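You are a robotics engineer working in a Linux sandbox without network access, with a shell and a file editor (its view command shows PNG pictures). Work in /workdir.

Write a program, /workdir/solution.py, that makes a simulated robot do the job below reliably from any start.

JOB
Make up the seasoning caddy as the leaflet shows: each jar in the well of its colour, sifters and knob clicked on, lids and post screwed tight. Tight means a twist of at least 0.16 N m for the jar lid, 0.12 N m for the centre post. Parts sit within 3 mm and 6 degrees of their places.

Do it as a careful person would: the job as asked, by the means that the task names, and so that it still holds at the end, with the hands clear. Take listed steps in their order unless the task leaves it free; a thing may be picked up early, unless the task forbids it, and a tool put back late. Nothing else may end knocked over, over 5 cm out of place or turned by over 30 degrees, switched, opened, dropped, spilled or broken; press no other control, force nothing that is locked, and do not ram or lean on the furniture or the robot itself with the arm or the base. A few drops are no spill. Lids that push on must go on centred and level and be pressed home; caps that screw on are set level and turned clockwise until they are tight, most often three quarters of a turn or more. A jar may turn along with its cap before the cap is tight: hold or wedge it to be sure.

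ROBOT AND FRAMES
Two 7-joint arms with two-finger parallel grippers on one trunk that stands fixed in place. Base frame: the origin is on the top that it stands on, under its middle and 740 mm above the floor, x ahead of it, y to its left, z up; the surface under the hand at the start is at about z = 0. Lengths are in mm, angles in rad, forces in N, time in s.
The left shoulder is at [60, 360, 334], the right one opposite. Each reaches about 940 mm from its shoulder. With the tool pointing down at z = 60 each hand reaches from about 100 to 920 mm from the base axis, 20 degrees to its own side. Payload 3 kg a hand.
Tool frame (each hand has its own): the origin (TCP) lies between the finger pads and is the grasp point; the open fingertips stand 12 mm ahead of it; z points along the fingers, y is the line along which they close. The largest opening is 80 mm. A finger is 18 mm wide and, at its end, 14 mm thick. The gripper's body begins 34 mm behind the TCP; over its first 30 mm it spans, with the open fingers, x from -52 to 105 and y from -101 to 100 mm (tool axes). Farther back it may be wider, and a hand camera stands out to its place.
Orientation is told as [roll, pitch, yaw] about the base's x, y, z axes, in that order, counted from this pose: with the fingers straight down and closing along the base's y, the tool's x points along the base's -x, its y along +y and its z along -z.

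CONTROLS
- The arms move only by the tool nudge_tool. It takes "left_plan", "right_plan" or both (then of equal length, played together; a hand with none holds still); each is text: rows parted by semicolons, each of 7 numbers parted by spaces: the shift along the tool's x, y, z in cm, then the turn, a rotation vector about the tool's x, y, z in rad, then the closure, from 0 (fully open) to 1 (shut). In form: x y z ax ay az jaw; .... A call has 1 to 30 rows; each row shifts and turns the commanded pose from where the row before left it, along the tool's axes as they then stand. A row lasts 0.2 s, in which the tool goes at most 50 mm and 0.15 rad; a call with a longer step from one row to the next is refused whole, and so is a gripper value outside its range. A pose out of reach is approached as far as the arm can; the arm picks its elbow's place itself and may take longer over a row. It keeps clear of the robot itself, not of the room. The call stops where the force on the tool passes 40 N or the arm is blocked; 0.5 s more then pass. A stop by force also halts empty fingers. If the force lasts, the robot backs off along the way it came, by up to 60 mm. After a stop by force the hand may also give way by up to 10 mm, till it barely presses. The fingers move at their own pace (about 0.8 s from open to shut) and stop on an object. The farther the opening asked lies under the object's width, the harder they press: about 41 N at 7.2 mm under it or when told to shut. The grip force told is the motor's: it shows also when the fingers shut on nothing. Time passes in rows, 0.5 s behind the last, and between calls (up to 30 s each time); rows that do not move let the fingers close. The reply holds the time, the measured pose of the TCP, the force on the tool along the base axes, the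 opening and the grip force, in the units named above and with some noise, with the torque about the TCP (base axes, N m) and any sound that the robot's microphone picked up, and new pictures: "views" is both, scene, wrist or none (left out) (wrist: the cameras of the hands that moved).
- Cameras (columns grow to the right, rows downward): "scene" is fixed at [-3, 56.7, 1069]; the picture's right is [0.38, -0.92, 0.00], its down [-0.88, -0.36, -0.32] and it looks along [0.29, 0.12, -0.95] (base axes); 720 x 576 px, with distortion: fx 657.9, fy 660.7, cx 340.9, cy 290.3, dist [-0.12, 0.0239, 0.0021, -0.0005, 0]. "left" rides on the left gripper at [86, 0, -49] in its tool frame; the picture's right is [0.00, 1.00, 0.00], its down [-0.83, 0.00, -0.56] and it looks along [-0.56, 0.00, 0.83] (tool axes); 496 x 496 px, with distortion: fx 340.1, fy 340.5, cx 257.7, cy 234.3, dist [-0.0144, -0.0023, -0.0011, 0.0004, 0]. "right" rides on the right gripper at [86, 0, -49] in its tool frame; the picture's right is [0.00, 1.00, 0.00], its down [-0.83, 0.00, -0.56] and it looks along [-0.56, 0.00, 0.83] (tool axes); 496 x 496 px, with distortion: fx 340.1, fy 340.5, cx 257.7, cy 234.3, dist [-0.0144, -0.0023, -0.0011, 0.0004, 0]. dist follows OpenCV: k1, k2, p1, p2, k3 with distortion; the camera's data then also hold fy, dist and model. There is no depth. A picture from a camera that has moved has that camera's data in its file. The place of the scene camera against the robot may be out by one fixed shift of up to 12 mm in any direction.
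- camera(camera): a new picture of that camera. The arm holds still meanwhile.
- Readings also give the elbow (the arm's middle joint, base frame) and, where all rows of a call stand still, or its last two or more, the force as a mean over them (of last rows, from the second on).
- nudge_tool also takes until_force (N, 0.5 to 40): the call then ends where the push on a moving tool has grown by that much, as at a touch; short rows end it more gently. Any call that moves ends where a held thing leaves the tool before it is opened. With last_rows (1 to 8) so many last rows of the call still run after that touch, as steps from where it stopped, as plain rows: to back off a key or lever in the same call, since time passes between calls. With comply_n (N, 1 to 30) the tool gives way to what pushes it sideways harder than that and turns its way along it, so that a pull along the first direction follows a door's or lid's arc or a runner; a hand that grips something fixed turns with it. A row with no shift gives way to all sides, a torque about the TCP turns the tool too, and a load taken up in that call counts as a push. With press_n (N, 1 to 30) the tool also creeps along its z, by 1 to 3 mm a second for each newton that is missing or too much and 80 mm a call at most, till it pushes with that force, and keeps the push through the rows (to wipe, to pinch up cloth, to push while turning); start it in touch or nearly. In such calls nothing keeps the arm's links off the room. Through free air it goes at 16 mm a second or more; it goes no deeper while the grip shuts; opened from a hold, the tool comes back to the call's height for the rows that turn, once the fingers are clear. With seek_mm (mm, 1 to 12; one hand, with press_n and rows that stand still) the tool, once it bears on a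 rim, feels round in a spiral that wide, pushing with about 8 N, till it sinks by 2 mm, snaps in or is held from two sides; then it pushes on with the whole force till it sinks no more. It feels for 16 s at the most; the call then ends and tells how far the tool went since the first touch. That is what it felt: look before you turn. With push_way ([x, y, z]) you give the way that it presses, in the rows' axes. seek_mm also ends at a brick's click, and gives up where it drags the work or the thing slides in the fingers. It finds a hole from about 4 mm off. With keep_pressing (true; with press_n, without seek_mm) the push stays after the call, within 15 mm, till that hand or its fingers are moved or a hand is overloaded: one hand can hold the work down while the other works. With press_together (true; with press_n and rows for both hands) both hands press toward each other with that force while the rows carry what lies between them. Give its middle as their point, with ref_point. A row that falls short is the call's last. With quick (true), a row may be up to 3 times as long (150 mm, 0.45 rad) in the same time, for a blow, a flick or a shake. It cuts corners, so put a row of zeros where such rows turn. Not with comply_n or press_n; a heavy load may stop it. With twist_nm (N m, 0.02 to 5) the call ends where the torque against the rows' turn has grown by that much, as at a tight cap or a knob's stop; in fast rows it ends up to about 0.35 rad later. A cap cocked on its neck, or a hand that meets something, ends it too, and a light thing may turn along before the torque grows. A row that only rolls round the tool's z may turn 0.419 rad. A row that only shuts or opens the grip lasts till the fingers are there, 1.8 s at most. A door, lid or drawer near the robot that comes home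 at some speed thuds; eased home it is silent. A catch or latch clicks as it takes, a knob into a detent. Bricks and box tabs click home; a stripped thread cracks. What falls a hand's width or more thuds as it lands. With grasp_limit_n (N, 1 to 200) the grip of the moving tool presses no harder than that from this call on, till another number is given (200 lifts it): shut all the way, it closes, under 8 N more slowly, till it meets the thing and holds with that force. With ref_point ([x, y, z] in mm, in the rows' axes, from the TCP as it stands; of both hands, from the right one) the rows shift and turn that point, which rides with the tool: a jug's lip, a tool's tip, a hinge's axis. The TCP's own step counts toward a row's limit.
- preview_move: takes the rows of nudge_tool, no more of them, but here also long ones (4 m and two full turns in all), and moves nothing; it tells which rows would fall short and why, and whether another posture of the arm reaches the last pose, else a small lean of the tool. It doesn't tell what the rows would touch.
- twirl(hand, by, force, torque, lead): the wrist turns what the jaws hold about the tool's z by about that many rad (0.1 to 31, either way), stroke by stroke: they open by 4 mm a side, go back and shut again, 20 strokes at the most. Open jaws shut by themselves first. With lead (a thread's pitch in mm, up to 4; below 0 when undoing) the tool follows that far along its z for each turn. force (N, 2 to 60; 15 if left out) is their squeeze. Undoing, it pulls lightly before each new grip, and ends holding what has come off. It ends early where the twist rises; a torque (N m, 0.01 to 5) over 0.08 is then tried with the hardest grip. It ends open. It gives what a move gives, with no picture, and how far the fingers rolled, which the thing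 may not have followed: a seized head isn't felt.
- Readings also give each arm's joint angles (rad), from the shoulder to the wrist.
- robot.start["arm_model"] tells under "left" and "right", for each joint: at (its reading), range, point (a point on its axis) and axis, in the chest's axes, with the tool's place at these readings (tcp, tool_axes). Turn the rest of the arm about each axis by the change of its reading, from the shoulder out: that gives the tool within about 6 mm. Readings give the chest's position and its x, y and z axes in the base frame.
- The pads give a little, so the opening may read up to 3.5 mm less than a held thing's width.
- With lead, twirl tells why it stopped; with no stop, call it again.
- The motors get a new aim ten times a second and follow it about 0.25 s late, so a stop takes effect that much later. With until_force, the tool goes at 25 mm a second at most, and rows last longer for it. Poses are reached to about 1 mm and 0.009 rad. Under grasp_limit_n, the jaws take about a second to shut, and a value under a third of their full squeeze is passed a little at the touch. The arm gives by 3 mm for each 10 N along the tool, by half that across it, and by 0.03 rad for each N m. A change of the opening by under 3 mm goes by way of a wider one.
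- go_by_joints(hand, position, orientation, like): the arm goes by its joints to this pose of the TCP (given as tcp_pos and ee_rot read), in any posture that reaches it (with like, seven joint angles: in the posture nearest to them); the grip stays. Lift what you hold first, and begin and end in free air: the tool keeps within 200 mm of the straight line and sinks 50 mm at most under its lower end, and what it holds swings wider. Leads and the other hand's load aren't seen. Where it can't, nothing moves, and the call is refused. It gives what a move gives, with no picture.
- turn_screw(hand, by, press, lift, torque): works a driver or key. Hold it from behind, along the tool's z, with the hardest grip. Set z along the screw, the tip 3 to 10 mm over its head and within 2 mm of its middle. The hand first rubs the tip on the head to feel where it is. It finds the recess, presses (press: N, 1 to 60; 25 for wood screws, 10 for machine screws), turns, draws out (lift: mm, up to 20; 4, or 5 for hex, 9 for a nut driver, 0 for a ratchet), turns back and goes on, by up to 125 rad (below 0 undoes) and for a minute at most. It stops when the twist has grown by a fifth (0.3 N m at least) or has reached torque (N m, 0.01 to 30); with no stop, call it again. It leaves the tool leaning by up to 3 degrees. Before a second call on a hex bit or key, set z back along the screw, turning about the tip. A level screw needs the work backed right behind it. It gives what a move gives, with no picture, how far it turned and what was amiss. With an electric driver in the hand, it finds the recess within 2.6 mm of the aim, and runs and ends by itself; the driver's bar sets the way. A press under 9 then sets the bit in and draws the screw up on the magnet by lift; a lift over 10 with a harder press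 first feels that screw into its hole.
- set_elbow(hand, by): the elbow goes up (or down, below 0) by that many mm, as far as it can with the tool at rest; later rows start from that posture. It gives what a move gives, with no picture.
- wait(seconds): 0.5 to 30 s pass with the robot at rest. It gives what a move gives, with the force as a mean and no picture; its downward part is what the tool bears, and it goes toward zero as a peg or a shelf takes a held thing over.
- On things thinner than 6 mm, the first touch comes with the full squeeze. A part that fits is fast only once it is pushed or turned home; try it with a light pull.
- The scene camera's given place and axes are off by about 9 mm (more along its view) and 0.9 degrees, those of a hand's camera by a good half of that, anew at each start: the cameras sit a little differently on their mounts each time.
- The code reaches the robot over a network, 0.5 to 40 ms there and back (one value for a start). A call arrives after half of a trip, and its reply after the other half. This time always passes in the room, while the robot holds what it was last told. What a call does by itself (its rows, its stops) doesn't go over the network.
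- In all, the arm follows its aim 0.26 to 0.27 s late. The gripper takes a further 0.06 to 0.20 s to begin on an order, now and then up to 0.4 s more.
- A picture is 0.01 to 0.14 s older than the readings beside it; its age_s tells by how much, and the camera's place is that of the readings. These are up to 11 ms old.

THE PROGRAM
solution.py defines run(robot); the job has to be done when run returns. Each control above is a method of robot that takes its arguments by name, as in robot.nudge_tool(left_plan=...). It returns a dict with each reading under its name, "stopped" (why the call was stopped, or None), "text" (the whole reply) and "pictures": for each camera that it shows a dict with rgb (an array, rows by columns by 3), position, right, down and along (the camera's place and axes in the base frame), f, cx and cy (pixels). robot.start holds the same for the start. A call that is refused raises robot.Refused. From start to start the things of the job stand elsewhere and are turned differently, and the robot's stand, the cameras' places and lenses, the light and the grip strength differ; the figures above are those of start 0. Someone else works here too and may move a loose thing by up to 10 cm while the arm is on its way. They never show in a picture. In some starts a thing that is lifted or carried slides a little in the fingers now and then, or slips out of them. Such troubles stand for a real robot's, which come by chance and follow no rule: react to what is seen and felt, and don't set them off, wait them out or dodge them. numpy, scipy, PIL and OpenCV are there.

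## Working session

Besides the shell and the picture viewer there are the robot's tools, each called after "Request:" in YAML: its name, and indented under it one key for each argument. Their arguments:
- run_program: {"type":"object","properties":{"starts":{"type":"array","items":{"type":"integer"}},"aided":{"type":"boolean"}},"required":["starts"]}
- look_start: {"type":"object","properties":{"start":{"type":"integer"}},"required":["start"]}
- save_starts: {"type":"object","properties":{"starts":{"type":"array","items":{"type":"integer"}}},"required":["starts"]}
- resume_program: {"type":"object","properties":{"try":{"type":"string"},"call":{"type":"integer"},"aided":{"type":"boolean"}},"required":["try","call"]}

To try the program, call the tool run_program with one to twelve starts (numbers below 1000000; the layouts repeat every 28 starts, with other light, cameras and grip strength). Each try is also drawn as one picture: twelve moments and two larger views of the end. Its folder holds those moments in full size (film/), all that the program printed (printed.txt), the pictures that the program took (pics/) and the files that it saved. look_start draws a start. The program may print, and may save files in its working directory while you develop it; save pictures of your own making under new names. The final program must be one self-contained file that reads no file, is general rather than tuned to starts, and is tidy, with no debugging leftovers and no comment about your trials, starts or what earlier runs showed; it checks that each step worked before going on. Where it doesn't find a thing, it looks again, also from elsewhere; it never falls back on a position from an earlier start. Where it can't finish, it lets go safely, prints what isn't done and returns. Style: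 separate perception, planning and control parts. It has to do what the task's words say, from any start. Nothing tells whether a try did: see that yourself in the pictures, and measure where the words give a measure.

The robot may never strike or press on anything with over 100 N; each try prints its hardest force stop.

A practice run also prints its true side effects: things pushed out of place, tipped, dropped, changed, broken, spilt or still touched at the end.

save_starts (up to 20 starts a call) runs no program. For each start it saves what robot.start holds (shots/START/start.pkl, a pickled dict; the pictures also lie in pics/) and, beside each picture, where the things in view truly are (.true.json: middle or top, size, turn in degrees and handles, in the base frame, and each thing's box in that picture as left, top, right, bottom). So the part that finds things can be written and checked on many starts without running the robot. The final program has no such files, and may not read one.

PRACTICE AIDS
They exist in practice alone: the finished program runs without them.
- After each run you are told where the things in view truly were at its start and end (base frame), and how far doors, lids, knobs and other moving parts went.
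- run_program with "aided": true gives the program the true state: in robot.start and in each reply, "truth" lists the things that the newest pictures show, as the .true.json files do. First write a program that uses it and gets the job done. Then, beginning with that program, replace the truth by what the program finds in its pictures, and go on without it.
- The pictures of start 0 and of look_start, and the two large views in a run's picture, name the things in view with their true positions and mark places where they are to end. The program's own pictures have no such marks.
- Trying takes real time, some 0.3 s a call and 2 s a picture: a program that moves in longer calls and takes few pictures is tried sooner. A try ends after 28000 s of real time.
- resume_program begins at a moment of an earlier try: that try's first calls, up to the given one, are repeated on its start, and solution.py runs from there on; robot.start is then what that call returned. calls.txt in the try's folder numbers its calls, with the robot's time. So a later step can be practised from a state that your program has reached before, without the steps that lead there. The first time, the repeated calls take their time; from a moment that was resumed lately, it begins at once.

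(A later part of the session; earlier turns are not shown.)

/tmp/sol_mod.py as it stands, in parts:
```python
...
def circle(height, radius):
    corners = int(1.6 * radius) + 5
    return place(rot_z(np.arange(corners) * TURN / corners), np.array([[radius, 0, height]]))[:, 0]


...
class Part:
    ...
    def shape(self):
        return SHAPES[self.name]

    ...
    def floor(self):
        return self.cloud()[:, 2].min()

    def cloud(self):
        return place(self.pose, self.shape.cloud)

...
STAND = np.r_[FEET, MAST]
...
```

Request:
run_program:
  starts: [105]
  aided: true

```text
start 105: the program ran to its end; ended at 1418 s after 681 calls; force stops 0; side effects: none; picture: runs/044_start105/film.png
truly, at the start (base frame, mm): caddy base middle [310.0, 510.0, 20.0], turned -90.0 degrees; paprika jar middle [72.0, 521.0, 48.0], turned 69.0 degrees; turmeric jar middle [240.0, 933.0, 56.0], turned 121.0 degrees; oregano jar middle [139.0, 796.0, 48.0], turned 131.0 degrees; garlic jar middle [290.0, 854.0, 56.0], turned 87.0 degrees; pepper jar middle [398.0, 842.0, 56.0], turned -155.0 degrees; sifter middle [430.0, 288.0, 9.0], turned -155.0 degrees; jar lid middle [155.0, 249.0, 11.0], turned -152.0 degrees; sifter middle [373.0, 45.0, 9.0], turned -154.0 degrees; jar lid middle [267.0, 169.0, 19.0], turned 163.0 degrees; sifter middle [148.0, 544.0, 5.0], turned 153.0 degrees; jar lid middle [150.0, -27.0, 11.0], turned -12.0 degrees; sifter middle [260.0, -2.0, 5.0], turned 18.0 degrees; jar lid middle [244.0, 248.0, 19.0], turned 111.0 degrees; sifter middle [142.0, 172.0, 5.0], turned -144.0 degrees; jar lid middle [355.0, 137.0, 19.0], turned -106.0 degrees
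truly, at the end (base frame, mm): caddy base middle [336.0, 507.0, 20.0], turned -73.0 degrees; paprika jar middle [267.0, 486.0, 58.0], turned 104.0 degrees; turmeric jar middle [335.0, 435.0, 58.0], turned 176.0 degrees; oregano jar middle [404.0, 484.0, 58.0], turned 68.0 degrees; garlic jar middle [380.0, 565.0, 58.0], turned 50.0 degrees; pepper jar middle [295.0, 566.0, 58.0], turned 32.0 degrees; jar lid middle [295.0, 566.0, 100.0], turned -176.0 degrees; jar lid middle [380.0, 565.0, 100.0], turned 114.0 degrees; jar lid middle [404.0, 484.0, 100.0], turned -149.0 degrees; jar lid middle [267.0, 486.0, 100.0], turned 133.0 degrees; jar lid middle [335.0, 435.0, 100.0], turned 126.0 degrees; centre post middle [336.0, 507.0, 97.0], turned 116.0 degrees; carrying knob middle [336.0, 507.0, 168.0], turned -132.0 degrees
lacking {}
Setback: the sifter lies otherwise than it seemed from afar
Setback: the sifter is not where it was
Setback: the knob lies otherwise than it seemed from afar
The caddy is made up.
t 1417.9 calls 681 cpu 293
```

Request:
run_program:
  starts: [121,167,168,141,172,145,148,150,123,152,153,126]
  aided: true

```text
start 121: the program ran to its end; ended at 1333 s after 663 calls; force stops 0; side effects: none; picture: runs/045_start121/film.png
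truly, at the start (base frame, mm): caddy base middle [310.0, 210.0, 20.0], turned -90.0 degrees; paprika jar middle [401.0, 469.0, 56.0], turned 71.0 degrees; turmeric jar middle [318.0, 614.0, 56.0], turned 123.0 degrees; oregano jar middle [106.0, 121.0, 48.0], turned -100.0 degrees; garlic jar middle [266.0, 712.0, 48.0], turned -43.0 degrees; pepper jar middle [326.0, 514.0, 56.0], turned -179.0 degrees; jar lid middle [568.0, -52.0, 11.0], turned -50.0 degrees; sifter middle [325.0, -20.0, 13.0], turned 136.0 degrees; jar lid middle [265.0, -193.0, 19.0], turned 174.0 degrees; sifter middle [416.0, 27.0, 13.0], turned -91.0 degrees; jar lid middle [300.0, -113.0, 19.0], turned -71.0 degrees; sifter middle [67.0, -121.0, 5.0], turned -74.0 degrees; jar lid middle [218.0, 7.0, 19.0], turned -115.0 degrees; sifter middle [68.0, -187.0, 5.0], turned 74.0 degrees; jar lid middle [362.0, -234.0, 19.0], turned -14.0 degrees; centre post middle [394.0, 619.0, 77.0], turned -31.0 degrees
truly, at the end (base frame, mm): caddy base middle [310.0, 210.0, 20.0], turned -90.0 degrees; paprika jar middle [238.0, 210.0, 58.0], turned 86.0 degrees; turmeric jar middle [287.0, 142.0, 58.0], turned -22.0 degrees; oregano jar middle [368.0, 167.0, 58.0], turned -130.0 degrees; garlic jar middle [369.0, 252.0, 58.0], turned -147.0 degrees; pepper jar middle [289.0, 279.0, 58.0], turned 104.0 degrees; jar lid middle [368.0, 167.0, 100.0], turned -139.0 degrees; jar lid middle [289.0, 279.0, 100.0], turned 164.0 degrees; jar lid middle [238.0, 210.0, 100.0], turned -149.0 degrees; jar lid middle [287.0, 142.0, 100.0], turned 157.0 degrees; jar lid middle [369.0, 252.0, 100.0], turned -69.0 degrees; centre post middle [310.0, 210.0, 97.0], turned -146.0 degrees; carrying knob middle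 [310.0, 210.0, 168.0], turned -12.0 degrees
lacking {}
Setback: the sifter is not where it was
Setback: the lid slipped out of the fingers
Setback: the lid slipped out of the fingers
Setback: the knob is not where it was
The caddy is made up.
t 1333.5 calls 663 cpu 259

start 167: the program ran to its end; ended at 1372 s after 655 calls; force stops 0; side effects: none; picture: runs/045_start167/film.png
truly, at the start (base frame, mm): caddy base middle [338.0, 204.0, 20.0], turned -89.0 degrees; paprika jar middle [259.0, 528.0, 56.0], turned 137.0 degrees; turmeric jar middle [255.0, 390.0, 56.0], turned 179.0 degrees; oregano jar middle [463.0, 488.0, 22.0], turned -9.0 degrees; pepper jar middle [259.0, 748.0, 48.0], turned -124.0 degrees; sifter middle [372.0, -192.0, 13.0], turned 160.0 degrees; jar lid middle [120.0, 161.0, 11.0], turned 160.0 degrees; sifter middle [140.0, 20.0, 5.0], turned -18.0 degrees; jar lid middle [323.0, -285.0, 11.0], turned -63.0 degrees; sifter middle [205.0, -138.0, 13.0], turned -24.0 degrees; jar lid middle [546.0, -48.0, 11.0], turned -77.0 degrees; sifter middle [220.0, -42.0, 13.0], turned -118.0 degrees; jar lid middle [276.0, -206.0, 19.0], turned -155.0 degrees; sifter middle [334.0, 12.0, 13.0], turned 39.0 degrees; jar lid middle [201.0, -297.0, 11.0], turned -91.0 degrees; centre post middle [326.0, 752.0, 14.0], turned 158.0 degrees
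truly, at the end (base frame, mm): caddy base middle [338.0, 202.0, 20.0], turned -90.0 degrees; paprika jar middle [266.0, 203.0, 58.0], turned 87.0 degrees; turmeric jar middle [315.0, 134.0, 58.0], turned 159.0 degrees; oregano jar middle [396.0, 159.0, 58.0], turned -129.0 degrees; garlic jar middle [396.0, 244.0, 58.0], turned 123.0 degrees; pepper jar middle [316.0, 271.0, 58.0], turned 15.0 degrees; jar lid middle [315.0, 134.0, 100.0], turned 25.0 degrees; jar lid middle [266.0, 203.0, 100.0], turned -39.0 degrees; jar lid middle [396.0, 159.0, 100.0], turned -154.0 degrees; jar lid middle [396.0, 244.0, 100.0], turned 113.0 degrees; jar lid middle [316.0, 271.0, 100.0], turned 77.0 degrees; centre post middle [338.0, 202.0, 97.0], turned -30.0 degrees; carrying knob middle [338.0, 202.0, 168.0], turned 124.0 degrees
lacking {}
Setback: the green jar is not where it was
Setback: the purple jar is not where it was
The caddy is made up.
t 1372.3 calls 655 cpu 278

start 168: the program ran to its end; ended at 1362 s after 682 calls; force stops 0; side effects: none; picture: runs/045_start168/film.png
truly, at the start (base frame, mm): caddy base middle [292.0, 302.0, 20.0], turned -90.0 degrees; paprika jar middle [142.0, 751.0, 28.0], turned -91.0 degrees; turmeric jar middle [384.0, 731.0, 56.0], turned 99.0 degrees; oregano jar middle [476.0, 597.0, 22.0], turned 120.0 degrees; garlic jar middle [495.0, 680.0, 48.0], turned -54.0 degrees; pepper jar middle [252.0, 595.0, 56.0], turned -81.0 degrees; jar lid middle [233.0, 57.0, 19.0], turned -90.0 degrees; sifter middle [262.0, 124.0, 13.0], turned 46.0 degrees; jar lid middle [233.0, -23.0, 19.0], turned -90.0 degrees; sifter middle [539.0, 69.0, 5.0], turned 92.0 degrees; sifter middle [393.0, 137.0, 13.0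], turned 27.0 degrees; jar lid middle [121.0, -141.0, 11.0], turned 50.0 degrees; sifter middle [346.0, 69.0, 13.0], turned -94.0 degrees; jar lid middle [324.0, -155.0, 16.0], turned -54.0 degrees; centre post middle [309.0, 463.0, 77.0], turned 159.0 degrees; beige cutting board middle [310.0, 605.0, 4.0], turned -90.0 degrees
truly, at the end (base frame, mm): caddy base middle [364.0, 308.0, 20.0], turned 172.0 degrees; paprika jar middle [373.0, 380.0, 58.0], turned 169.0 degrees; turmeric jar middle [299.0, 339.0, 58.0], turned -29.0 degrees; oregano jar middle [314.0, 256.0, 58.0], turned 133.0 degrees; garlic jar middle [398.0, 245.0, 58.0], turned 115.0 degrees; pepper jar middle [434.0, 321.0, 58.0], turned -173.0 degrees; jar lid middle [299.0, 339.0, 100.0], turned 145.0 degrees; jar lid middle [314.0, 256.0, 100.0], turned 147.0 degrees; jar lid middle [398.0, 245.0, 100.0], turned 48.0 degrees; jar lid middle [434.0, 321.0, 100.0], turned -54.0 degrees; jar lid middle [373.0, 380.0, 100.0], turned -81.0 degrees; centre post middle [364.0, 308.0, 97.0], turned 108.0 degrees; carrying knob middle [364.0, 308.0, 168.0], turned 46.0 degrees
lacking {}
Setback: the yellow jar is not where it was
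Setback: the red jar is not where it was
Setback: the red jar is not where it was
Setback: the knob is not where it was
The caddy is made up.
t 1362.4 calls 682 cpu 270

start 141: the program ran to its end; ended at 1440 s after 713 calls; force stops 0; side effects: none; picture: runs/045_start141/film.png
truly, at the start (base frame, mm): caddy base middle [310.0, 510.0, 20.0], turned -90.0 degrees; paprika jar middle [65.0, 784.0, 48.0], turned 139.0 degrees; turmeric jar middle [500.0, 960.0, 48.0], turned 163.0 degrees; oregano jar middle [252.0, 772.0, 56.0], turned -137.0 degrees; garlic jar middle [90.0, 686.0, 48.0], turned 85.0 degrees; pepper jar middle [213.0, 899.0, 56.0], turned 102.0 degrees; sifter middle [134.0, 524.0, 5.0], turned -81.0 degrees; jar lid middle [223.0, 0.0, 11.0], turned -177.0 degrees; sifter middle [305.0, 47.0, 10.0], turned 131.0 degrees; jar lid middle [209.0, 103.0, 19.0], turned -5.0 degrees; sifter middle [350.0, 116.0, 13.0], turned 69.0 degrees; jar lid middle [433.0, 123.0, 15.0], turned -54.0 degrees; sifter middle [375.0, 357.0, 13.0], turned -90.0 degrees; jar lid middle [115.0, 223.0, 11.0], turned 73.0 degrees; jar lid middle [243.0, 324.0, 19.0], turned -148.0 degrees; centre post middle [232.0, 664.0, 77.0], turned -174.0 degrees
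truly, at the end (base frame, mm): caddy base middle [359.0, 519.0, 20.0], turned 72.0 degrees; paprika jar middle [427.0, 496.0, 58.0], turned -21.0 degrees; turmeric jar middle [401.0, 577.0, 58.0], turned 50.0 degrees; oregano jar middle [317.0, 577.0, 58.0], turned -57.0 degrees; garlic jar middle [290.0, 497.0, 58.0], turned -166.0 degrees; pepper jar middle [358.0, 447.0, 58.0], turned 86.0 degrees; jar lid middle [401.0, 577.0, 100.0], turned -171.0 degrees; jar lid middle [427.0, 496.0, 100.0], turned -40.0 degrees; jar lid middle [317.0, 577.0, 100.0], turned -38.0 degrees; jar lid middle [290.0, 497.0, 100.0], turned -84.0 degrees; jar lid middle [358.0, 447.0, 100.0], turned 141.0 degrees; centre post middle [359.0, 519.0, 97.0], turned -176.0 degrees; carrying knob middle [359.0, 519.0, 168.0], turned 21.0 degrees
lacking {}
Setback: the lid is not where it was
Setback: the knob is not where it was
Setback: the knob lies otherwise than it seemed from afar
Setback: the knob is not where it was
The caddy is made up.
t 1440.0 calls 713 cpu 283

start 172: the program ran to its end; ended at 1540 s after 739 calls; force stops 0; side effects: none; picture: runs/045_start172/film.png
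truly, at the start (base frame, mm): caddy base middle [260.0, 460.0, 20.0], turned -90.0 degrees; paprika jar middle [269.0, 886.0, 56.0], turned 70.0 degrees; turmeric jar middle [238.0, 632.0, 56.0], turned 114.0 degrees; oregano jar middle [475.0, 798.0, 48.0], turned 112.0 degrees; garlic jar middle [265.0, 734.0, 56.0], turned -125.0 degrees; pepper jar middle [111.0, 642.0, 48.0], turned 177.0 degrees; sifter middle [81.0, 496.0, 5.0], turned -140.0 degrees; jar lid middle [-27.0, 223.0, 11.0], turned -16.0 degrees; sifter middle [270.0, 3.0, 11.0], turned 154.0 degrees; jar lid middle [329.0, 229.0, 19.0], turned 179.0 degrees; sifter middle [101.0, 208.0, 5.0], turned -177.0 degrees; jar lid middle [18.0, 100.0, 11.0], turned -158.0 degrees; sifter middle [458.0, 139.0, 5.0], turned -163.0 degrees; jar lid middle [146.0, -54.0, 11.0], turned -2.0 degrees; sifter middle [304.0, 96.0, 13.0], turned -99.0 degrees; jar lid middle [513.0, 215.0, 11.0], turned 0.0 degrees
truly, at the end (base frame, mm): caddy base middle [311.0, 467.0, 20.0], turned 13.0 degrees; paprika jar middle [327.0, 396.0, 58.0], turned -81.0 degrees; turmeric jar middle [383.0, 460.0, 58.0], turned -9.0 degrees; oregano jar middle [340.0, 533.0, 58.0], turned 63.0 degrees; garlic jar middle [257.0, 514.0, 58.0], turned -44.0 degrees; pepper jar middle [249.0, 430.0, 58.0], turned -62.0 degrees; jar lid middle [327.0, 396.0, 100.0], turned -125.0 degrees; jar lid middle [340.0, 533.0, 100.0], turned 99.0 degrees; jar lid middle [383.0, 460.0, 100.0], turned 130.0 degrees; jar lid middle [257.0, 514.0, 100.0], turned -111.0 degrees; jar lid middle [249.0, 430.0, 100.0], turned 136.0 degrees; centre post middle [311.0, 467.0, 97.0], turned -131.0 degrees; carrying knob middle [311.0, 467.0,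 168.0], turned 125.0 degrees
lacking {}
Setback: the left arm did not arrive: stopped (left hand): the held thing left the tool; the commanded pose is now the measured one
Setback: the sifter is not where it was
Setback: the post slipped out of the fingers
Setback: the knob is not where it was
The caddy is made up.
t 1540.4 calls 739 cpu 349

start 145: the program ran to its end; ended at 1265 s after 624 calls; force stops 0; side effects: none; picture: runs/045_start145/film.png
truly, at the start (base frame, mm): caddy base middle [292.0, 308.0, 20.0], turned -88.0 degrees; turmeric jar middle [413.0, 633.0, 56.0], turned 57.0 degrees; oregano jar middle [502.0, 705.0, 22.0], turned -78.0 degrees; pepper jar middle [346.0, 503.0, 56.0], turned -118.0 degrees; sifter middle [80.0, 166.0, 5.0], turned -62.0 degrees; jar lid middle [72.0, 79.0, 11.0], turned -129.0 degrees; sifter middle [198.0, -119.0, 11.0], turned 24.0 degrees; jar lid middle [387.0, -35.0, 19.0], turned -163.0 degrees; sifter middle [404.0, -121.0, 13.0], turned 103.0 degrees; jar lid middle [192.0, -203.0, 11.0], turned 23.0 degrees; sifter middle [220.0, -32.0, 13.0], turned -8.0 degrees; jar lid middle [311.0, 39.0, 19.0], turned 115.0 degrees; sifter middle [395.0, -202.0, 5.0], turned 97.0 degrees; jar lid middle [403.0, 128.0, 19.0], turned 135.0 degrees; centre post middle [292.0, 724.0, 77.0], turned 66.0 degrees; seasoning caddy leaflet middle [599.0, 228.0, 133.0], turned -98.0 degrees
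truly, at the end (base frame, mm): caddy base middle [351.0, 298.0, 20.0], turned 164.0 degrees; paprika jar middle [370.0, 367.0, 58.0], turned -19.0 degrees; turmeric jar middle [291.0, 338.0, 58.0], turned -36.0 degrees; oregano jar middle [294.0, 253.0, 58.0], turned 35.0 degrees; garlic jar middle [376.0, 230.0, 58.0], turned -73.0 degrees; pepper jar middle [423.0, 300.0, 58.0], turned 179.0 degrees; jar lid middle [370.0, 367.0, 100.0], turned 159.0 degrees; jar lid middle [291.0, 338.0, 100.0], turned 58.0 degrees; jar lid middle [423.0, 300.0, 100.0], turned 62.0 degrees; jar lid middle [294.0, 253.0, 100.0], turned -64.0 degrees; jar lid middle [376.0, 230.0, 100.0], turned -34.0 degrees; centre post middle [351.0, 298.0, 97.0], turned 8.0 degrees; carrying knob middle [351.0, 298.0, 168.0], turned -44.0 degrees
lacking {}
Setback: the left arm did not arrive: stopped (left hand): the held thing left the tool; the commanded pose is now the measured one
Setback: the left arm did not arrive: stopped (left hand): the held thing left the tool; the commanded pose is now the measured one
The caddy is made up.
t 1265.0 calls 624 cpu 231

start 148: the program ran to its end; ended at 1238 s after 605 calls; force stops 0; side effects: none; picture: runs/045_start148/film.png
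truly, at the start (base frame, mm): caddy base middle [304.0, 106.0, 20.0], turned -90.0 degrees; paprika jar middle [309.0, 267.0, 56.0], turned 166.0 degrees; turmeric jar middle [213.0, 625.0, 22.0], turned -91.0 degrees; oregano jar middle [90.0, 53.0, 48.0], turned -21.0 degrees; garlic jar middle [250.0, 346.0, 56.0], turned 105.0 degrees; pepper jar middle [168.0, 249.0, 48.0], turned 32.0 degrees; sifter middle [219.0, -382.0, 5.0], turned 154.0 degrees; jar lid middle [380.0, -166.0, 19.0], turned -107.0 degrees; sifter middle [412.0, -261.0, 13.0], turned 50.0 degrees; jar lid middle [399.0, -331.0, 19.0], turned -100.0 degrees; sifter middle [409.0, -44.0, 13.0], turned -81.0 degrees; jar lid middle [322.0, -292.0, 19.0], turned -64.0 degrees; sifter middle [466.0, -158.0, 5.0], turned 160.0 degrees; jar lid middle [222.0, -225.0, 19.0], turned -133.0 degrees; sifter middle [139.0, -145.0, 5.0], turned 12.0 degrees; centre post middle [415.0, 517.0, 77.0], turned -108.0 degrees
truly, at the end (base frame, mm): caddy base middle [304.0, 106.0, 20.0], turned -90.0 degrees; paprika jar middle [232.0, 106.0, 58.0], turned 178.0 degrees; turmeric jar middle [282.0, 37.0, 58.0], turned -21.0 degrees; oregano jar middle [363.0, 64.0, 58.0], turned -39.0 degrees; garlic jar middle [362.0, 148.0, 58.0], turned -57.0 degrees; pepper jar middle [282.0, 174.0, 58.0], turned 105.0 degrees; jar lid middle [363.0, 64.0, 100.0], turned -148.0 degrees; jar lid middle [362.0, 148.0, 100.0], turned -70.0 degrees; jar lid middle [232.0, 106.0, 100.0], turned -70.0 degrees; jar lid middle [282.0, 37.0, 100.0], turned 131.0 degrees; jar lid middle [282.0, 174.0, 100.0], turned -139.0 degrees; centre post middle [304.0, 106.0, 97.0], turned 162.0 degrees; carrying knob middle [304.0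, 106.0, 168.0], turned -90.0 degrees
lacking {}
Setback: the purple jar is not where it was
Setback: the knob lies otherwise than it seemed from afar
The caddy is made up.
t 1237.8 calls 605 cpu 255

start 150: the program ran to its end; ended at 384 s after 189 calls; force stops 0; side effects: none; picture: runs/045_start150/film.png
truly, at the start (base frame, mm): caddy base middle [275.0, 411.0, 20.0], turned -92.0 degrees; paprika jar middle [461.0, 558.0, 22.0], turned 34.0 degrees; turmeric jar middle [356.0, 823.0, 56.0], turned 73.0 degrees; oregano jar middle [117.0, 715.0, 22.0], turned 83.0 degrees; garlic jar middle [446.0, 891.0, 48.0], turned -79.0 degrees; pepper jar middle [294.0, 573.0, 56.0], turned 75.0 degrees; sifter middle [279.0, 80.0, 13.0], turned 85.0 degrees; jar lid middle [292.0, 241.0, 19.0], turned 65.0 degrees; sifter middle [74.0, 227.0, 5.0], turned -4.0 degrees; jar lid middle [343.0, -103.0, 11.0], turned -37.0 degrees; sifter middle [564.0, 120.0, 5.0], turned -147.0 degrees; sifter middle [366.0, 81.0, 13.0], turned 166.0 degrees; jar lid middle [165.0, 37.0, 11.0], turned 16.0 degrees; sifter middle [229.0, 9.0, 13.0], turned -90.0 degrees; jar lid middle [367.0, -15.0, 19.0], turned -72.0 degrees; centre post middle [386.0, 677.0, 77.0], turned -165.0 degrees
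truly, at the end (base frame, mm): caddy base middle [369.0, 414.0, 20.0], turned 2.0 degrees; paprika jar middle [461.0, 558.0, 22.0], turned 34.0 degrees; turmeric jar middle [438.0, 394.0, 58.0], turned -16.0 degrees; oregano jar middle [409.0, 474.0, 58.0], turned -122.0 degrees; garlic jar middle [325.0, 471.0, 58.0], turned 38.0 degrees; pepper jar middle [300.0, 390.0, 58.0], turned 109.0 degrees; sifter middle [279.0, 80.0, 13.0], turned 85.0 degrees; jar lid middle [292.0, 241.0, 19.0], turned 65.0 degrees; sifter middle [74.0, 227.0, 5.0], turned -4.0 degrees; jar lid middle [343.0, -103.0, 11.0], turned -37.0 degrees; sifter middle [564.0, 120.0, 5.0], turned -147.0 degrees; jar lid middle [97.0, 143.0, 11.0], turned 25.0 degrees; sifter middle [366.0, 81.0, 13.0], turned 166.0 degrees; jar lid middle [165.0, 37.0, 11.0], turned 16.0 degrees; sifter middle [229.0, 9.0, 13.0], turned -90.0 degrees; jar lid middle [367.0, -15.0, 19.0], turned -72.0 degrees
lacking {}
Setback: the red jar cannot be brought to its place
Setback: the red jar cannot be brought to its place
Setback: the red jar cannot be brought to its place
Setback: the red jar cannot be brought to its place
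Setback: the red jar cannot be brought to its place
Setback: the red jar cannot be brought to its place
Stopped: the jar step was given up
Not fitted: 1 x red jar, 1 x post, 1 x knob, 5 x lid, 5 x sifter
t 384.4 calls 189 cpu 152

start 123: the program ran to its end; ended at 1437 s after 669 calls; force stops 0; side effects: none; picture: runs/045_start123/film.png
truly, at the start (base frame, mm): caddy base middle [320.0, -91.0, 20.0], turned -87.0 degrees; paprika jar middle [110.0, 6.0, 48.0], turned -55.0 degrees; turmeric jar middle [201.0, 422.0, 22.0], turned 18.0 degrees; oregano jar middle [356.0, 213.0, 56.0], turned -96.0 degrees; garlic jar middle [333.0, 420.0, 48.0], turned -178.0 degrees; pepper jar middle [400.0, 77.0, 56.0], turned 55.0 degrees; sifter middle [397.0, -360.0, 13.0], turned -110.0 degrees; jar lid middle [310.0, -325.0, 19.0], turned 109.0 degrees; sifter middle [147.0, -121.0, 5.0], turned -67.0 degrees; jar lid middle [208.0, -414.0, 19.0], turned -180.0 degrees; sifter middle [548.0, -334.0, 5.0], turned -52.0 degrees; jar lid middle [404.0, -440.0, 19.0], turned 156.0 degrees; jar lid middle [121.0, -235.0, 11.0], turned -49.0 degrees; sifter middle [423.0, -255.0, 11.0], turned -98.0 degrees; jar lid middle [369.0, -558.0, 15.0], turned 139.0 degrees; centre post middle [60.0, 235.0, 69.0], turned 72.0 degrees
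truly, at the end (base frame, mm): caddy base middle [319.0, -91.0, 20.0], turned -87.0 degrees; paprika jar middle [248.0, -94.0, 58.0], turned -1.0 degrees; turmeric jar middle [300.0, -160.0, 58.0], turned 71.0 degrees; oregano jar middle [380.0, -130.0, 58.0], turned -127.0 degrees; garlic jar middle [376.0, -46.0, 58.0], turned -55.0 degrees; pepper jar middle [294.0, -23.0, 58.0], turned 18.0 degrees; jar lid middle [300.0, -160.0, 100.0], turned 79.0 degrees; jar lid middle [248.0, -94.0, 100.0], turned 104.0 degrees; jar lid middle [376.0, -46.0, 100.0], turned 170.0 degrees; jar lid middle [294.0, -23.0, 100.0], turned 162.0 degrees; jar lid middle [380.0, -130.0, 100.0], turned 87.0 degrees; centre post middle [319.0, -91.0, 97.0], turned 140.0 degrees; carrying knob middle [319.0, -91.0, 168.0], turned 58.0 degrees
lacking {}
Setback: there is no way for the right arm
Setback: the red jar is not where it was
Setback: the sifter lies otherwise than it seemed from afar
Setback: the sifter is not where it was
The caddy is made up.
t 1436.8 calls 669 cpu 347

start 152: the program ran to its end; ended at 1371 s after 663 calls; force stops 0; side effects: none; picture: runs/045_start152/film.png
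truly, at the start (base frame, mm): caddy base middle [329.0, 228.0, 20.0], turned -93.0 degrees; paprika jar middle [410.0, 643.0, 56.0], turned 91.0 degrees; turmeric jar middle [71.0, 489.0, 48.0], turned 3.0 degrees; garlic jar middle [398.0, 472.0, 56.0], turned 68.0 degrees; pepper jar middle [257.0, 410.0, 56.0], turned -179.0 degrees; sifter middle [368.0, 20.0, 13.0], turned 155.0 degrees; jar lid middle [136.0, 71.0, 11.0], turned 126.0 degrees; sifter middle [344.0, -65.0, 13.0], turned -55.0 degrees; jar lid middle [224.0, -74.0, 19.0], turned -91.0 degrees; jar lid middle [416.0, -290.0, 11.0], turned -171.0 degrees; jar lid middle [141.0, -79.0, 11.0], turned 103.0 degrees; jar lid middle [60.0, -152.0, 11.0], turned 164.0 degrees; centre post middle [391.0, 551.0, 77.0], turned 153.0 degrees; carrying knob middle [214.0, 671.0, 23.0], turned -169.0 degrees; cheese grater leaflet middle [594.0, -540.0, 133.0], turned -90.0 degrees; grater housing middle [370.0, -410.0, 76.0], turned -90.0 degrees
truly, at the end (base frame, mm): caddy base middle [330.0, 228.0, 20.0], turned -93.0 degrees; paprika jar middle [258.0, 232.0, 58.0], turned -6.0 degrees; turmeric jar middle [304.0, 161.0, 58.0], turned -114.0 degrees; oregano jar middle [385.0, 182.0, 58.0], turned 137.0 degrees; garlic jar middle [390.0, 267.0, 58.0], turned 31.0 degrees; pepper jar middle [311.0, 298.0, 58.0], turned -168.0 degrees; jar lid middle [258.0, 232.0, 100.0], turned -42.0 degrees; jar lid middle [385.0, 182.0, 100.0], turned 163.0 degrees; jar lid middle [304.0, 161.0, 100.0], turned 99.0 degrees; jar lid middle [390.0, 267.0, 100.0], turned 53.0 degrees; jar lid middle [311.0, 298.0, 100.0], turned 160.0 degrees; centre post middle [330.0, 228.0, 97.0], turned -106.0 degrees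; carrying knob middle [330.0, 228.0, 168.0], turned 148.0 degrees
lacking {}
Setback: the yellow jar is not where it was
Setback: the left arm did not arrive: stopped (left hand): the held thing left the tool; the commanded pose is now the measured one
Setback: the knob lies otherwise than it seemed from afar
The caddy is made up.
t 1370.8 calls 663 cpu 263

start 153: the program ran to its end; ended at 1390 s after 644 calls; force stops 0; side effects: none; picture: runs/045_start153/film.png
truly, at the start (base frame, mm): caddy base middle [310.0, -40.0, 20.0], turned -90.0 degrees; paprika jar middle [76.0, 96.0, 48.0], turned 171.0 degrees; turmeric jar middle [295.0, 408.0, 56.0], turned -67.0 degrees; oregano jar middle [173.0, 269.0, 52.0], turned -25.0 degrees; garlic jar middle [386.0, 230.0, 56.0], turned -169.0 degrees; pepper jar middle [481.0, 340.0, 22.0], turned -19.0 degrees; sifter middle [95.0, -122.0, 5.0], turned 80.0 degrees; jar lid middle [107.0, -50.0, 11.0], turned -77.0 degrees; sifter middle [387.0, -226.0, 13.0], turned 136.0 degrees; jar lid middle [518.0, -341.0, 11.0], turned 56.0 degrees; sifter middle [367.0, -460.0, 13.0], turned -59.0 degrees; jar lid middle [278.0, -320.0, 19.0], turned 29.0 degrees; sifter middle [351.0, -390.0, 13.0], turned 137.0 degrees; jar lid middle [186.0, -409.0, 15.0], turned -2.0 degrees; sifter middle [201.0, -536.0, 5.0], turned 82.0 degrees; jar lid middle [377.0, -534.0, 11.0], turned -142.0 degrees
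truly, at the end (base frame, mm): caddy base middle [310.0, -40.0, 20.0], turned -90.0 degrees; paprika jar middle [238.0, -40.0, 58.0], turned 86.0 degrees; oregano jar middle [368.0, -83.0, 58.0], turned 50.0 degrees; jar lid middle [368.0, -83.0, 100.0], turned 42.0 degrees; jar lid middle [369.0, 2.0, 100.0], turned -165.0 degrees; carrying knob middle [310.0, -40.0, 168.0], turned -146.0 degrees
lacking {}
Setback: the right arm did not arrive: stopped (right hand): the held thing left the tool; the commanded pose is now the measured one
Setback: the red jar is not where it was
The caddy is made up.
t 1390.1 calls 644 cpu 368

start 126: the program ran to its end; ended at 1454 s after 737 calls; force stops 0; side effects: none; picture: runs/045_start126/film.png
truly, at the start (base frame, mm): caddy base middle [315.0, 309.0, 20.0], turned -89.0 degrees; paprika jar middle [146.0, 692.0, 22.0], turned -84.0 degrees; turmeric jar middle [400.0, 797.0, 48.0], turned -87.0 degrees; oregano jar middle [410.0, 581.0, 56.0], turned 117.0 degrees; pepper jar middle [253.0, 521.0, 56.0], turned 55.0 degrees; sifter middle [81.0, 73.0, 5.0], turned 133.0 degrees; jar lid middle [526.0, -61.0, 11.0], turned 127.0 degrees; sifter middle [399.0, 65.0, 13.0], turned 87.0 degrees; jar lid middle [240.0, 48.0, 19.0], turned -118.0 degrees; sifter middle [157.0, 129.0, 5.0], turned 111.0 degrees; jar lid middle [338.0, 13.0, 19.0], turned -4.0 degrees; sifter middle [123.0, 242.0, 5.0], turned 64.0 degrees; jar lid middle [265.0, -201.0, 11.0], turned 113.0 degrees; sifter middle [211.0, -79.0, 13.0], turned 168.0 degrees; jar lid middle [336.0, 77.0, 19.0], turned -1.0 degrees; centre post middle [259.0, 751.0, 77.0], turned -2.0 degrees
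truly, at the end (base frame, mm): caddy base middle [317.0, 291.0, 20.0], turned 70.0 degrees; paprika jar middle [385.0, 266.0, 58.0], turned 67.0 degrees; turmeric jar middle [361.0, 348.0, 58.0], turned 49.0 degrees; oregano jar middle [277.0, 350.0, 58.0], turned -149.0 degrees; garlic jar middle [248.0, 271.0, 58.0], turned -167.0 degrees; pepper jar middle [315.0, 219.0, 58.0], turned 175.0 degrees; jar lid middle [361.0, 348.0, 100.0], turned -42.0 degrees; jar lid middle [315.0, 219.0, 100.0], turned 161.0 degrees; jar lid middle [385.0, 266.0, 100.0], turned -49.0 degrees; jar lid middle [248.0, 271.0, 100.0], turned -36.0 degrees; jar lid middle [277.0, 350.0, 100.0], turned 126.0 degrees; centre post middle [317.0, 291.0, 97.0], turned -38.0 degrees; carrying knob middle [317.0, 291.0, 168.0], turned -101.0 degrees
lacking {}
Setback: the lid is not where it was
Setback: the lid is not where it was
Setback: the lid is not where it was
Setback: the fingers met something on their way to the lid
Setback: the fingers met something on their way to the lid
The caddy is made up.
t 1454.1 calls 737 cpu 300
```

```bash
cd /workdir; export OMP_NUM_THREADS=1 OPENBLAS_NUM_THREADS=1; grep -v "^  #\|^STROKE\|^HELD\|^LOWERED" runs/045_start150/log.txt | cut -c1-180 | tail -32; grep -n -B3 -A3 "fingers met" runs/045_start126/log.txt | cut -c1-210; python -m dev.t4 045_start150 150; python - <<'E'
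import cv2
a=cv2.imread('/workdir/t4.png');h,w=a.shape[:2]
cv2.imwrite('/workdir/t4.png',cv2.resize(a[130:520,100:640],None,fx=2,fy=2,interpolation=0))
E
```

```text
CONFIRM green jar True grades [0.45, 0.43, 0.54, 0.54] moved [0.2 0.1 0. ] at [117.9 714.5  21.9] err [ 0.9 -0.5 -0.1] tilt 90:90
ADVANCE jar at call 126
MOVE green jar left from [124.  696.   47.7] to seat [331.  366.1  10.2] cost 4.1
CONFIRM green jar True grades [0.45, 0.45] moved [ 1.4  0.5 -0.1] at [125.4 696.5  47.6] err [ 0.4  0.5 -0.4] tilt 0:0
CONFIRM caddy True grades [0.46, 0.74] moved [ 0. -0. -0.] at [274.5 410.7  20.2] err [-0.5 -0.3  0.2] tilt 0:0
ADVANCE jar at call 140
CONFIRM green jar True grades [0.46] moved [ 0.5 -0.1 -0. ] at [331.5 366.   57.8] err [ 0.5  1.  -0.2] tilt 0:0
ADVANCE jar at call 151
MOVE yellow jar left from [355.3 822.7  55.7] to seat [437.5 394.3  10. ] cost 3.0
CONFIRM yellow jar True grades [0.45, 0.43, 0.48, 0.46] moved [ 0.2  0.1 -0. ] at [355.5 822.8  55.6] err [-0.5 -0.2 -0.4] tilt 0:0
CONFIRM caddy True grades [0.73, 0.84] moved [ 0.  -0.1  0.1] at [368.4 414.3  20. ] err [-0.6  0.3  0. ] tilt 0:0
ADVANCE jar at call 168
RECOVER the red jar cannot be brought to its place
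ADVANCE jar at call 168
FIND red jar [[461.0, 558.0, 22.0]]
ADVANCE jar at call 172
RECOVER the red jar cannot be brought to its place
ADVANCE jar at call 172
FIND red jar [[461.0, 558.0, 22.0]]
ADVANCE jar at call 176
RECOVER the red jar cannot be brought to its place
ADVANCE jar at call 176
FIND red jar [[461.0, 558.0, 22.0]]
ADVANCE jar at call 180
RECOVER the red jar cannot be brought to its place
ADVANCE jar at call 180
FIND red jar [[461.0, 558.0, 22.0]]
ADVANCE jar at call 184
RECOVER the red jar cannot be brought to its place
ADVANCE jar at call 184
FIND red jar [[461.0, 559.0, 22.0]]
ADVANCE jar at call 188
727-CONFIRM lid True grades [0.72, 0.65, 0.32, 0.29] moved [-0.8 -0.3 -0. ] at [ 459.2 -112.3   10.3] err [ 0.2 -0.3 -0.7] tilt 0:0
728-  #540 1099.1 nudge15 r {'until_force': 5} p=[458.7, -112.5, 19.8] e=[0.01, 0.0, 0.52] F=[0.8, 0.4, 1.7] T=[0.01, 0.0, 0.05] op=61.5 cpu 0.1 stopped in row 14 (right hand): force changed; the commanded pose
729-  #541 1101.0 nudge7 r  p=[459.2, -112.6, 69.8] e=[-0.0, 0.0, 0.53] F=[0.0, 0.4, 0.0] T=[-0.02, -0.02, -0.02] op=61.5 cpu 0.0
730:RECOVER the fingers met something on their way to the lid
731-ADVANCE lid at call 541
732-MOVE lid right from [ 459.2 -112.3   10.3] to seat [360.7 347.4  89. ] cost 4.0
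733-  #542 1104.8 go_by r  p=[459.1, -111.9, 69.6] e=[0.0, 0.0, 0.58] F=[0.3, 0.5, 0.5] T=[0.0, 0.02, -0.03] op=61.5 cpu 2.6
--
735-CONFIRM lid True grades [0.65, 0.59, 0.29, 0.32] moved [-0.  -0.2 -0. ] at [ 459.1 -112.5   10.3] err [ 0.1 -0.5 -0.7] tilt 0:0
736-  #544 1108.1 nudge15 r {'until_force': 5} p=[458.9, -112.8, 20.4] e=[-0.0, 0.0, 0.59] F=[0.2, 0.1, -0.3] T=[0.02, 0.01, -0.01] op=61.4 cpu 0.1 stopped in row 13 (right hand): force changed; the commanded p
737-  #545 1110.0 nudge7 r  p=[458.6, -112.9, 69.6] e=[-0.0, 0.0, 0.59] F=[0.1, -0.1, 0.2] T=[0.0, 0.03, -0.02] op=61.5 cpu 0.0
738:RECOVER the fingers met something on their way to the lid
739-ADVANCE lid at call 545
740-MOVE lid right from [ 459.1 -112.5   10.3] to seat [360.7 347.4  89. ] cost 4.2
741-  #546 1114.2 go_by r  p=[459.3, -112.1, 69.2] e=[-0.0, 0.0, 0.08] F=[-0.7, 0.0, -0.3] T=[0.01, -0.03, 0.0] op=61.5 cpu 2.7
(np.float64(780.0), np.float64(1032.0), np.float64(-656.0)) [ 780. 1032. -656.] 3244 795
```

View /workdir/runs/045_start150/film.png

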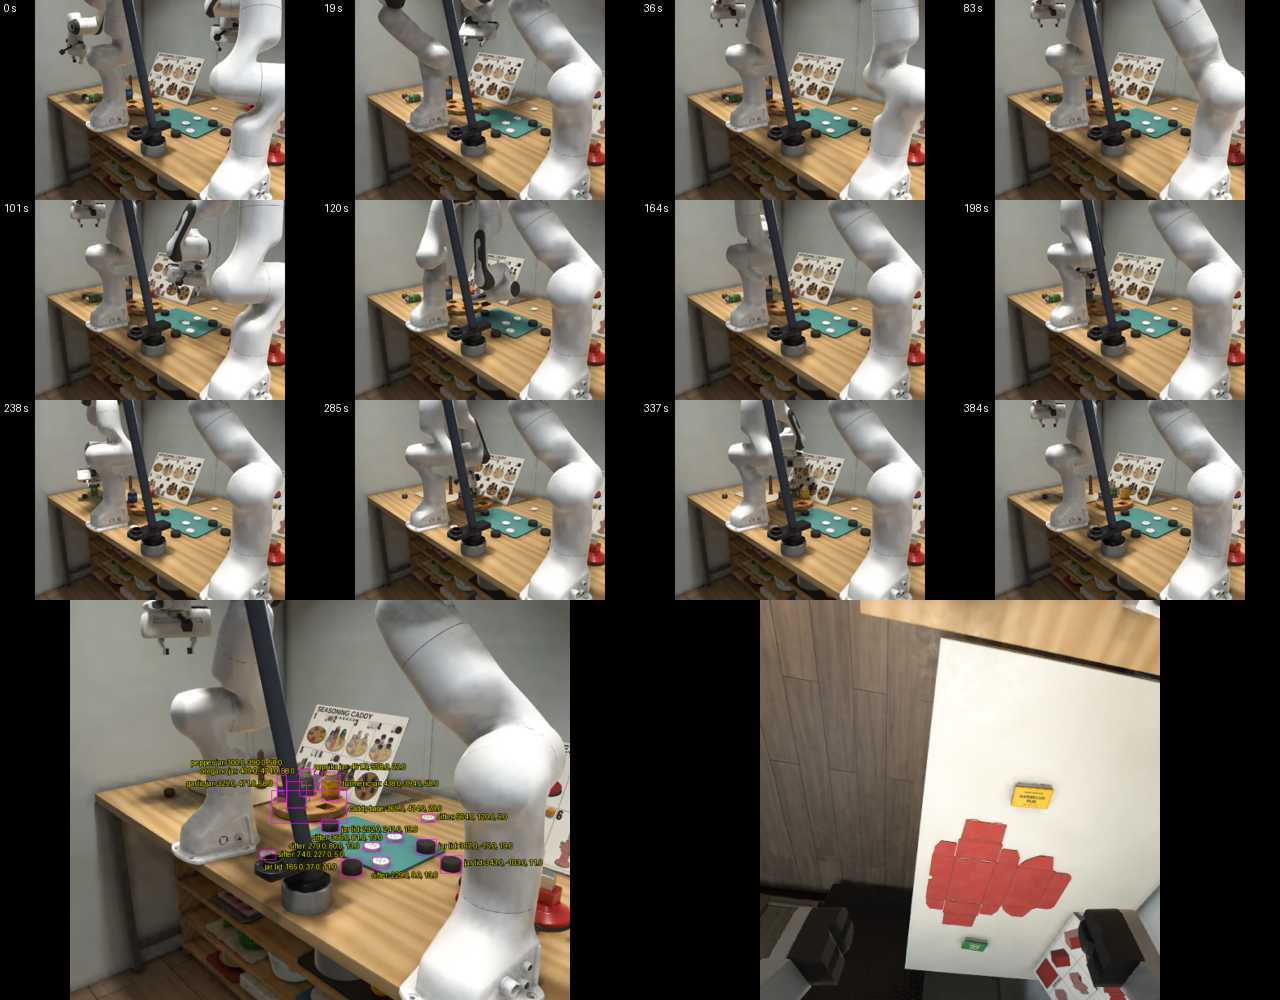

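```bash
cd /workdir; export OMP_NUM_THREADS=1 OPENBLAS_NUM_THREADS=1; ls -d runs/*_start38 runs/*_start10; for f in runs/*_start38; do grep -h "^MOVE red\|^SHOVE\|^CADDY" $f/log.txt | cut -c1-140; done; cat dev/why.py; cat > dev/plan.py <<'E'
from dev.rec import *
def draw(sc,c,out='t4.png',r=300,k=1.6,extra=()):
    n=int(2*r*k);im=np.full((n,n,3),255,np.uint8)
    px=lambda p:(int((r-(p[1]-c[1]))*k),int((r-(p[0]-c[0]))*k))
    for p in sc.table.cells[sc.floor.ravel()>0]:cv2.circle(im,px(p),5,(200,230,230),-1)
    for p in STAND:cv2.circle(im,px(p),1,(0,0,0),-1)
    for p in sc.clutter:cv2.circle(im,px(p),2,(0,0,255),-1)
    for p in sc.leaflets:cv2.circle(im,px(p),1,(255,int(min(p[2],255)),0),-1)
    for q in sc.parts:
        for p in q.cloud():cv2.circle(im,px(p),0,(0,140,0),-1)
        cv2.putText(im,q.name,px(q.middle),0,.45,(0,0,0))
    for P in extra:
        for p in P:cv2.circle(im,px(p),max(1,int(p[3]*k)) if len(p)>3 else 1,(255,0,255),1)
    cv2.imwrite(out,im)
E
python - <<'E'
from dev.re import *
from dev.plan import draw
j=at('045_start150',168);j2=at('045_start150',100)
draw(j.scene,[400,560],'a.png',250);draw(j2.scene,[400,560],'b.png',250)
cv2.imwrite('t4.png',np.hstack([cv2.imread('b.png'),cv2.imread('a.png')]))
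E
```

```text
runs/011_start10
runs/031_start38
MOVE red jar left from [447.1 611.9  21.9] to table [307.6 692.7  29.9] cost 5.5
MOVE red jar left from [260.  696.   29.9] to table [260. 696.   8.] cost 7.4
MOVE red jar left from [260.  696.   55.7] to seat [366.8 340.9  10.1] cost 4.2
from dev.dry import *
def top(scene,out=None,sc=0.55):
    im=np.full((int(950*sc),int(1900*sc),3),255,np.uint8);y0=scene.caddy.pose[1,3]
    def px(p):return np.int32(np.c_[(y0+950-p[:,1])*sc,(800-p[:,0])*sc])
    def dots(P,c,r=1):
        for u in px(P):cv2.circle(im,tuple(map(int,u)),r,c,-1)
    dots(scene.table.cells[scene.floor.ravel()>0],(230,230,200),3);dots(scene.leaflets,(170,170,170));dots(scene.clutter,(0,140,255),2);dots(STAND[STAND[:,2]<141],(90,90,90))
    C=dict(red=(0,0,255),yellow=(0,200,220),green=(0,160,0),purple=(200,0,160),blue=(255,60,0),lid=(0,0,0),sifter=(200,150,150),post=(30,60,120),knob=(30,60,120),caddy=(120,170,220))
    for p in scene.parts:dots(p.cloud(),C[p.name.split()[0]])
    for h in HANDS:
        for r in UPRIGHT_REACH:cv2.circle(im,tuple(map(int,px(SHOULDER[h][None])[0])),int(r*sc),(200,220,200))
    b,l,r=scene.walls;cv2.polylines(im,[px(np.array([[b,-1200],[b,l],[-100,l]]))],False,(0,0,0))
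    if out:cv2.imwrite(out,im)
    return im
def arm_parts(room,joints):
    links,tool=room.arm.balls(joints)
    hand=carry_balls(tool,np.r_[HAND_BALLS[::2],HAND_BALLS[-3:-2],[(0,40,0,12),(0,-40,0,12)]])
    column=links[...,LINK_OF_BALL<=1,:];moving,outer=links[...,LINK_OF_BALL>=2,:],links[...,LINK_OF_BALL>=4,:]
    return dict(things=room.gap(moving),table=(moving[...,2]-moving[...,3]).min(-1),outcol=ball_gap(outer,column),handcol=ball_gap(hand,column),
      handarm=ball_gap(hand,links[...,(LINK_OF_BALL>=2)&(LINK_OF_BALL<=4),:]),other=ball_gap(np.concatenate([moving,hand],-2),room.other))
def why(job,part,style,without=None,cramped=False):
    pl=job.planner;print(part.name,style,part.middle.round(),'lean',np.degrees(lean(part.pose)).round(),'axis',part.pose[:3,2],'radii',[round(length(part.middle[:2]-SHOULDER[h][:2])) for h in HANDS])
    grasps=grasps_of(part.name,style);without=without or [part]
    for hand in HANDS:
        room,opening=pl.room(hand,without),OPENING[part.kind]
        if part.shape.square:ways=grid(np.arange(4)*TURN/4,[0,.3,-.3] if cramped else [0],range(len(grasps)))
        else:ways=grid(np.arctan2(part.pose[2,1],part.pose[2,0])+np.arange(24)*TURN/24,[0],range(len(grasps)))
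        exact=part.pose@rot_z(ways[:,0]+ways[:,1])@np.array([g.tool for g in grasps])[ways[:,2].astype(int)]
        tools=clear_of_floor(exact,part);lift=(tools-exact)[:,2,3]
        gaps=room.hand_gap(tools[:,None]@shift(-UP*np.linspace(0,APPROACH,4)[:,None]),opening).min(1)
        a=(lift<(4.5 if part.kind=='sifter' else 8))&(tools[:,2,2]<-.35);b=a&(gaps>1.5)
        idx,q=room.arm.postures(tools);ik=np.zeros(len(tools),bool);ik[idx]=True
        c,_=room.best_postures(tools)
        hs=pl.holds(hand,part,grasps,without,cramped=cramped)
        print('  ',hand,'n',len(tools),'down',a.sum(),'gap',b.sum(),'maxgap(ik)',gaps[a&ik].max().round(1) if (a&ik).any() else None,'ik',(a&ik).sum(),(b&ik).sum(),'free',(a&np.isfinite(c)).sum(),(b&np.isfinite(c)).sum(),'holds',[round(h.grasp.tilt,1) for h in hs])
        sel=b[idx]
        if sel.any() and not (b&np.isfinite(c)).any():
            g=room.arm_gap(q[sel]);i=g.argmax();print('      best arm gap',g[i].round(),{k:int(v) for k,v in arm_parts(room,q[sel][i]).items()},q[sel][i])
def save(job,n):
    s=job.scene
    pickle.dump(dict(parts=[(p.name,p.pose,s.parts.index(p.base) if p.base else None) for p in s.parts],leaflets=s.leaflets,clutter=s.clutter,walls=s.walls,near_walls=s.near_walls,
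      cams={h:(c.mount,c.error,c.cast) for h,c in job.cameras.items()}),open(f'/tmp/stuck{n}.pkl','wb'))
def stuck(n):
    start=pickle.load(open(f'/workdir/shots/{n%100}/start.pkl','rb'));R=Fake(start);patch()
    job=Job(R);restore(job,pickle.load(open(f'/tmp/stuck{n}.pkl','rb')),SC[n%100][1]);job.cruise=CRUISE;job.park('left');job.park('right');return job
def explain(job):
    kind=next((k for k in STEPS if job.scene.open_seats(k)),None)
    for p in job.scene.parts:
        if p.kind==kind and not p.base:
            why(job,p,'wide');why(job,p,'low',cramped=True)
            if not p.stands and kind in('jar','post'):why(job,p,'across',cramped=True)
    for s in job.scene.open_seats(kind) if kind else[]:
        print('SEAT',end=' ');why(job,Part(s.name,s.pose),'fitting',s.base.stack())
if __name__=='__main__':
    L.PATIENCE=0
    for n in map(int,sys.argv[1:]):
        job=dry(n,False);top(job.scene,f'/tmp/top{n}.png');save(job,n);explain(job)
```

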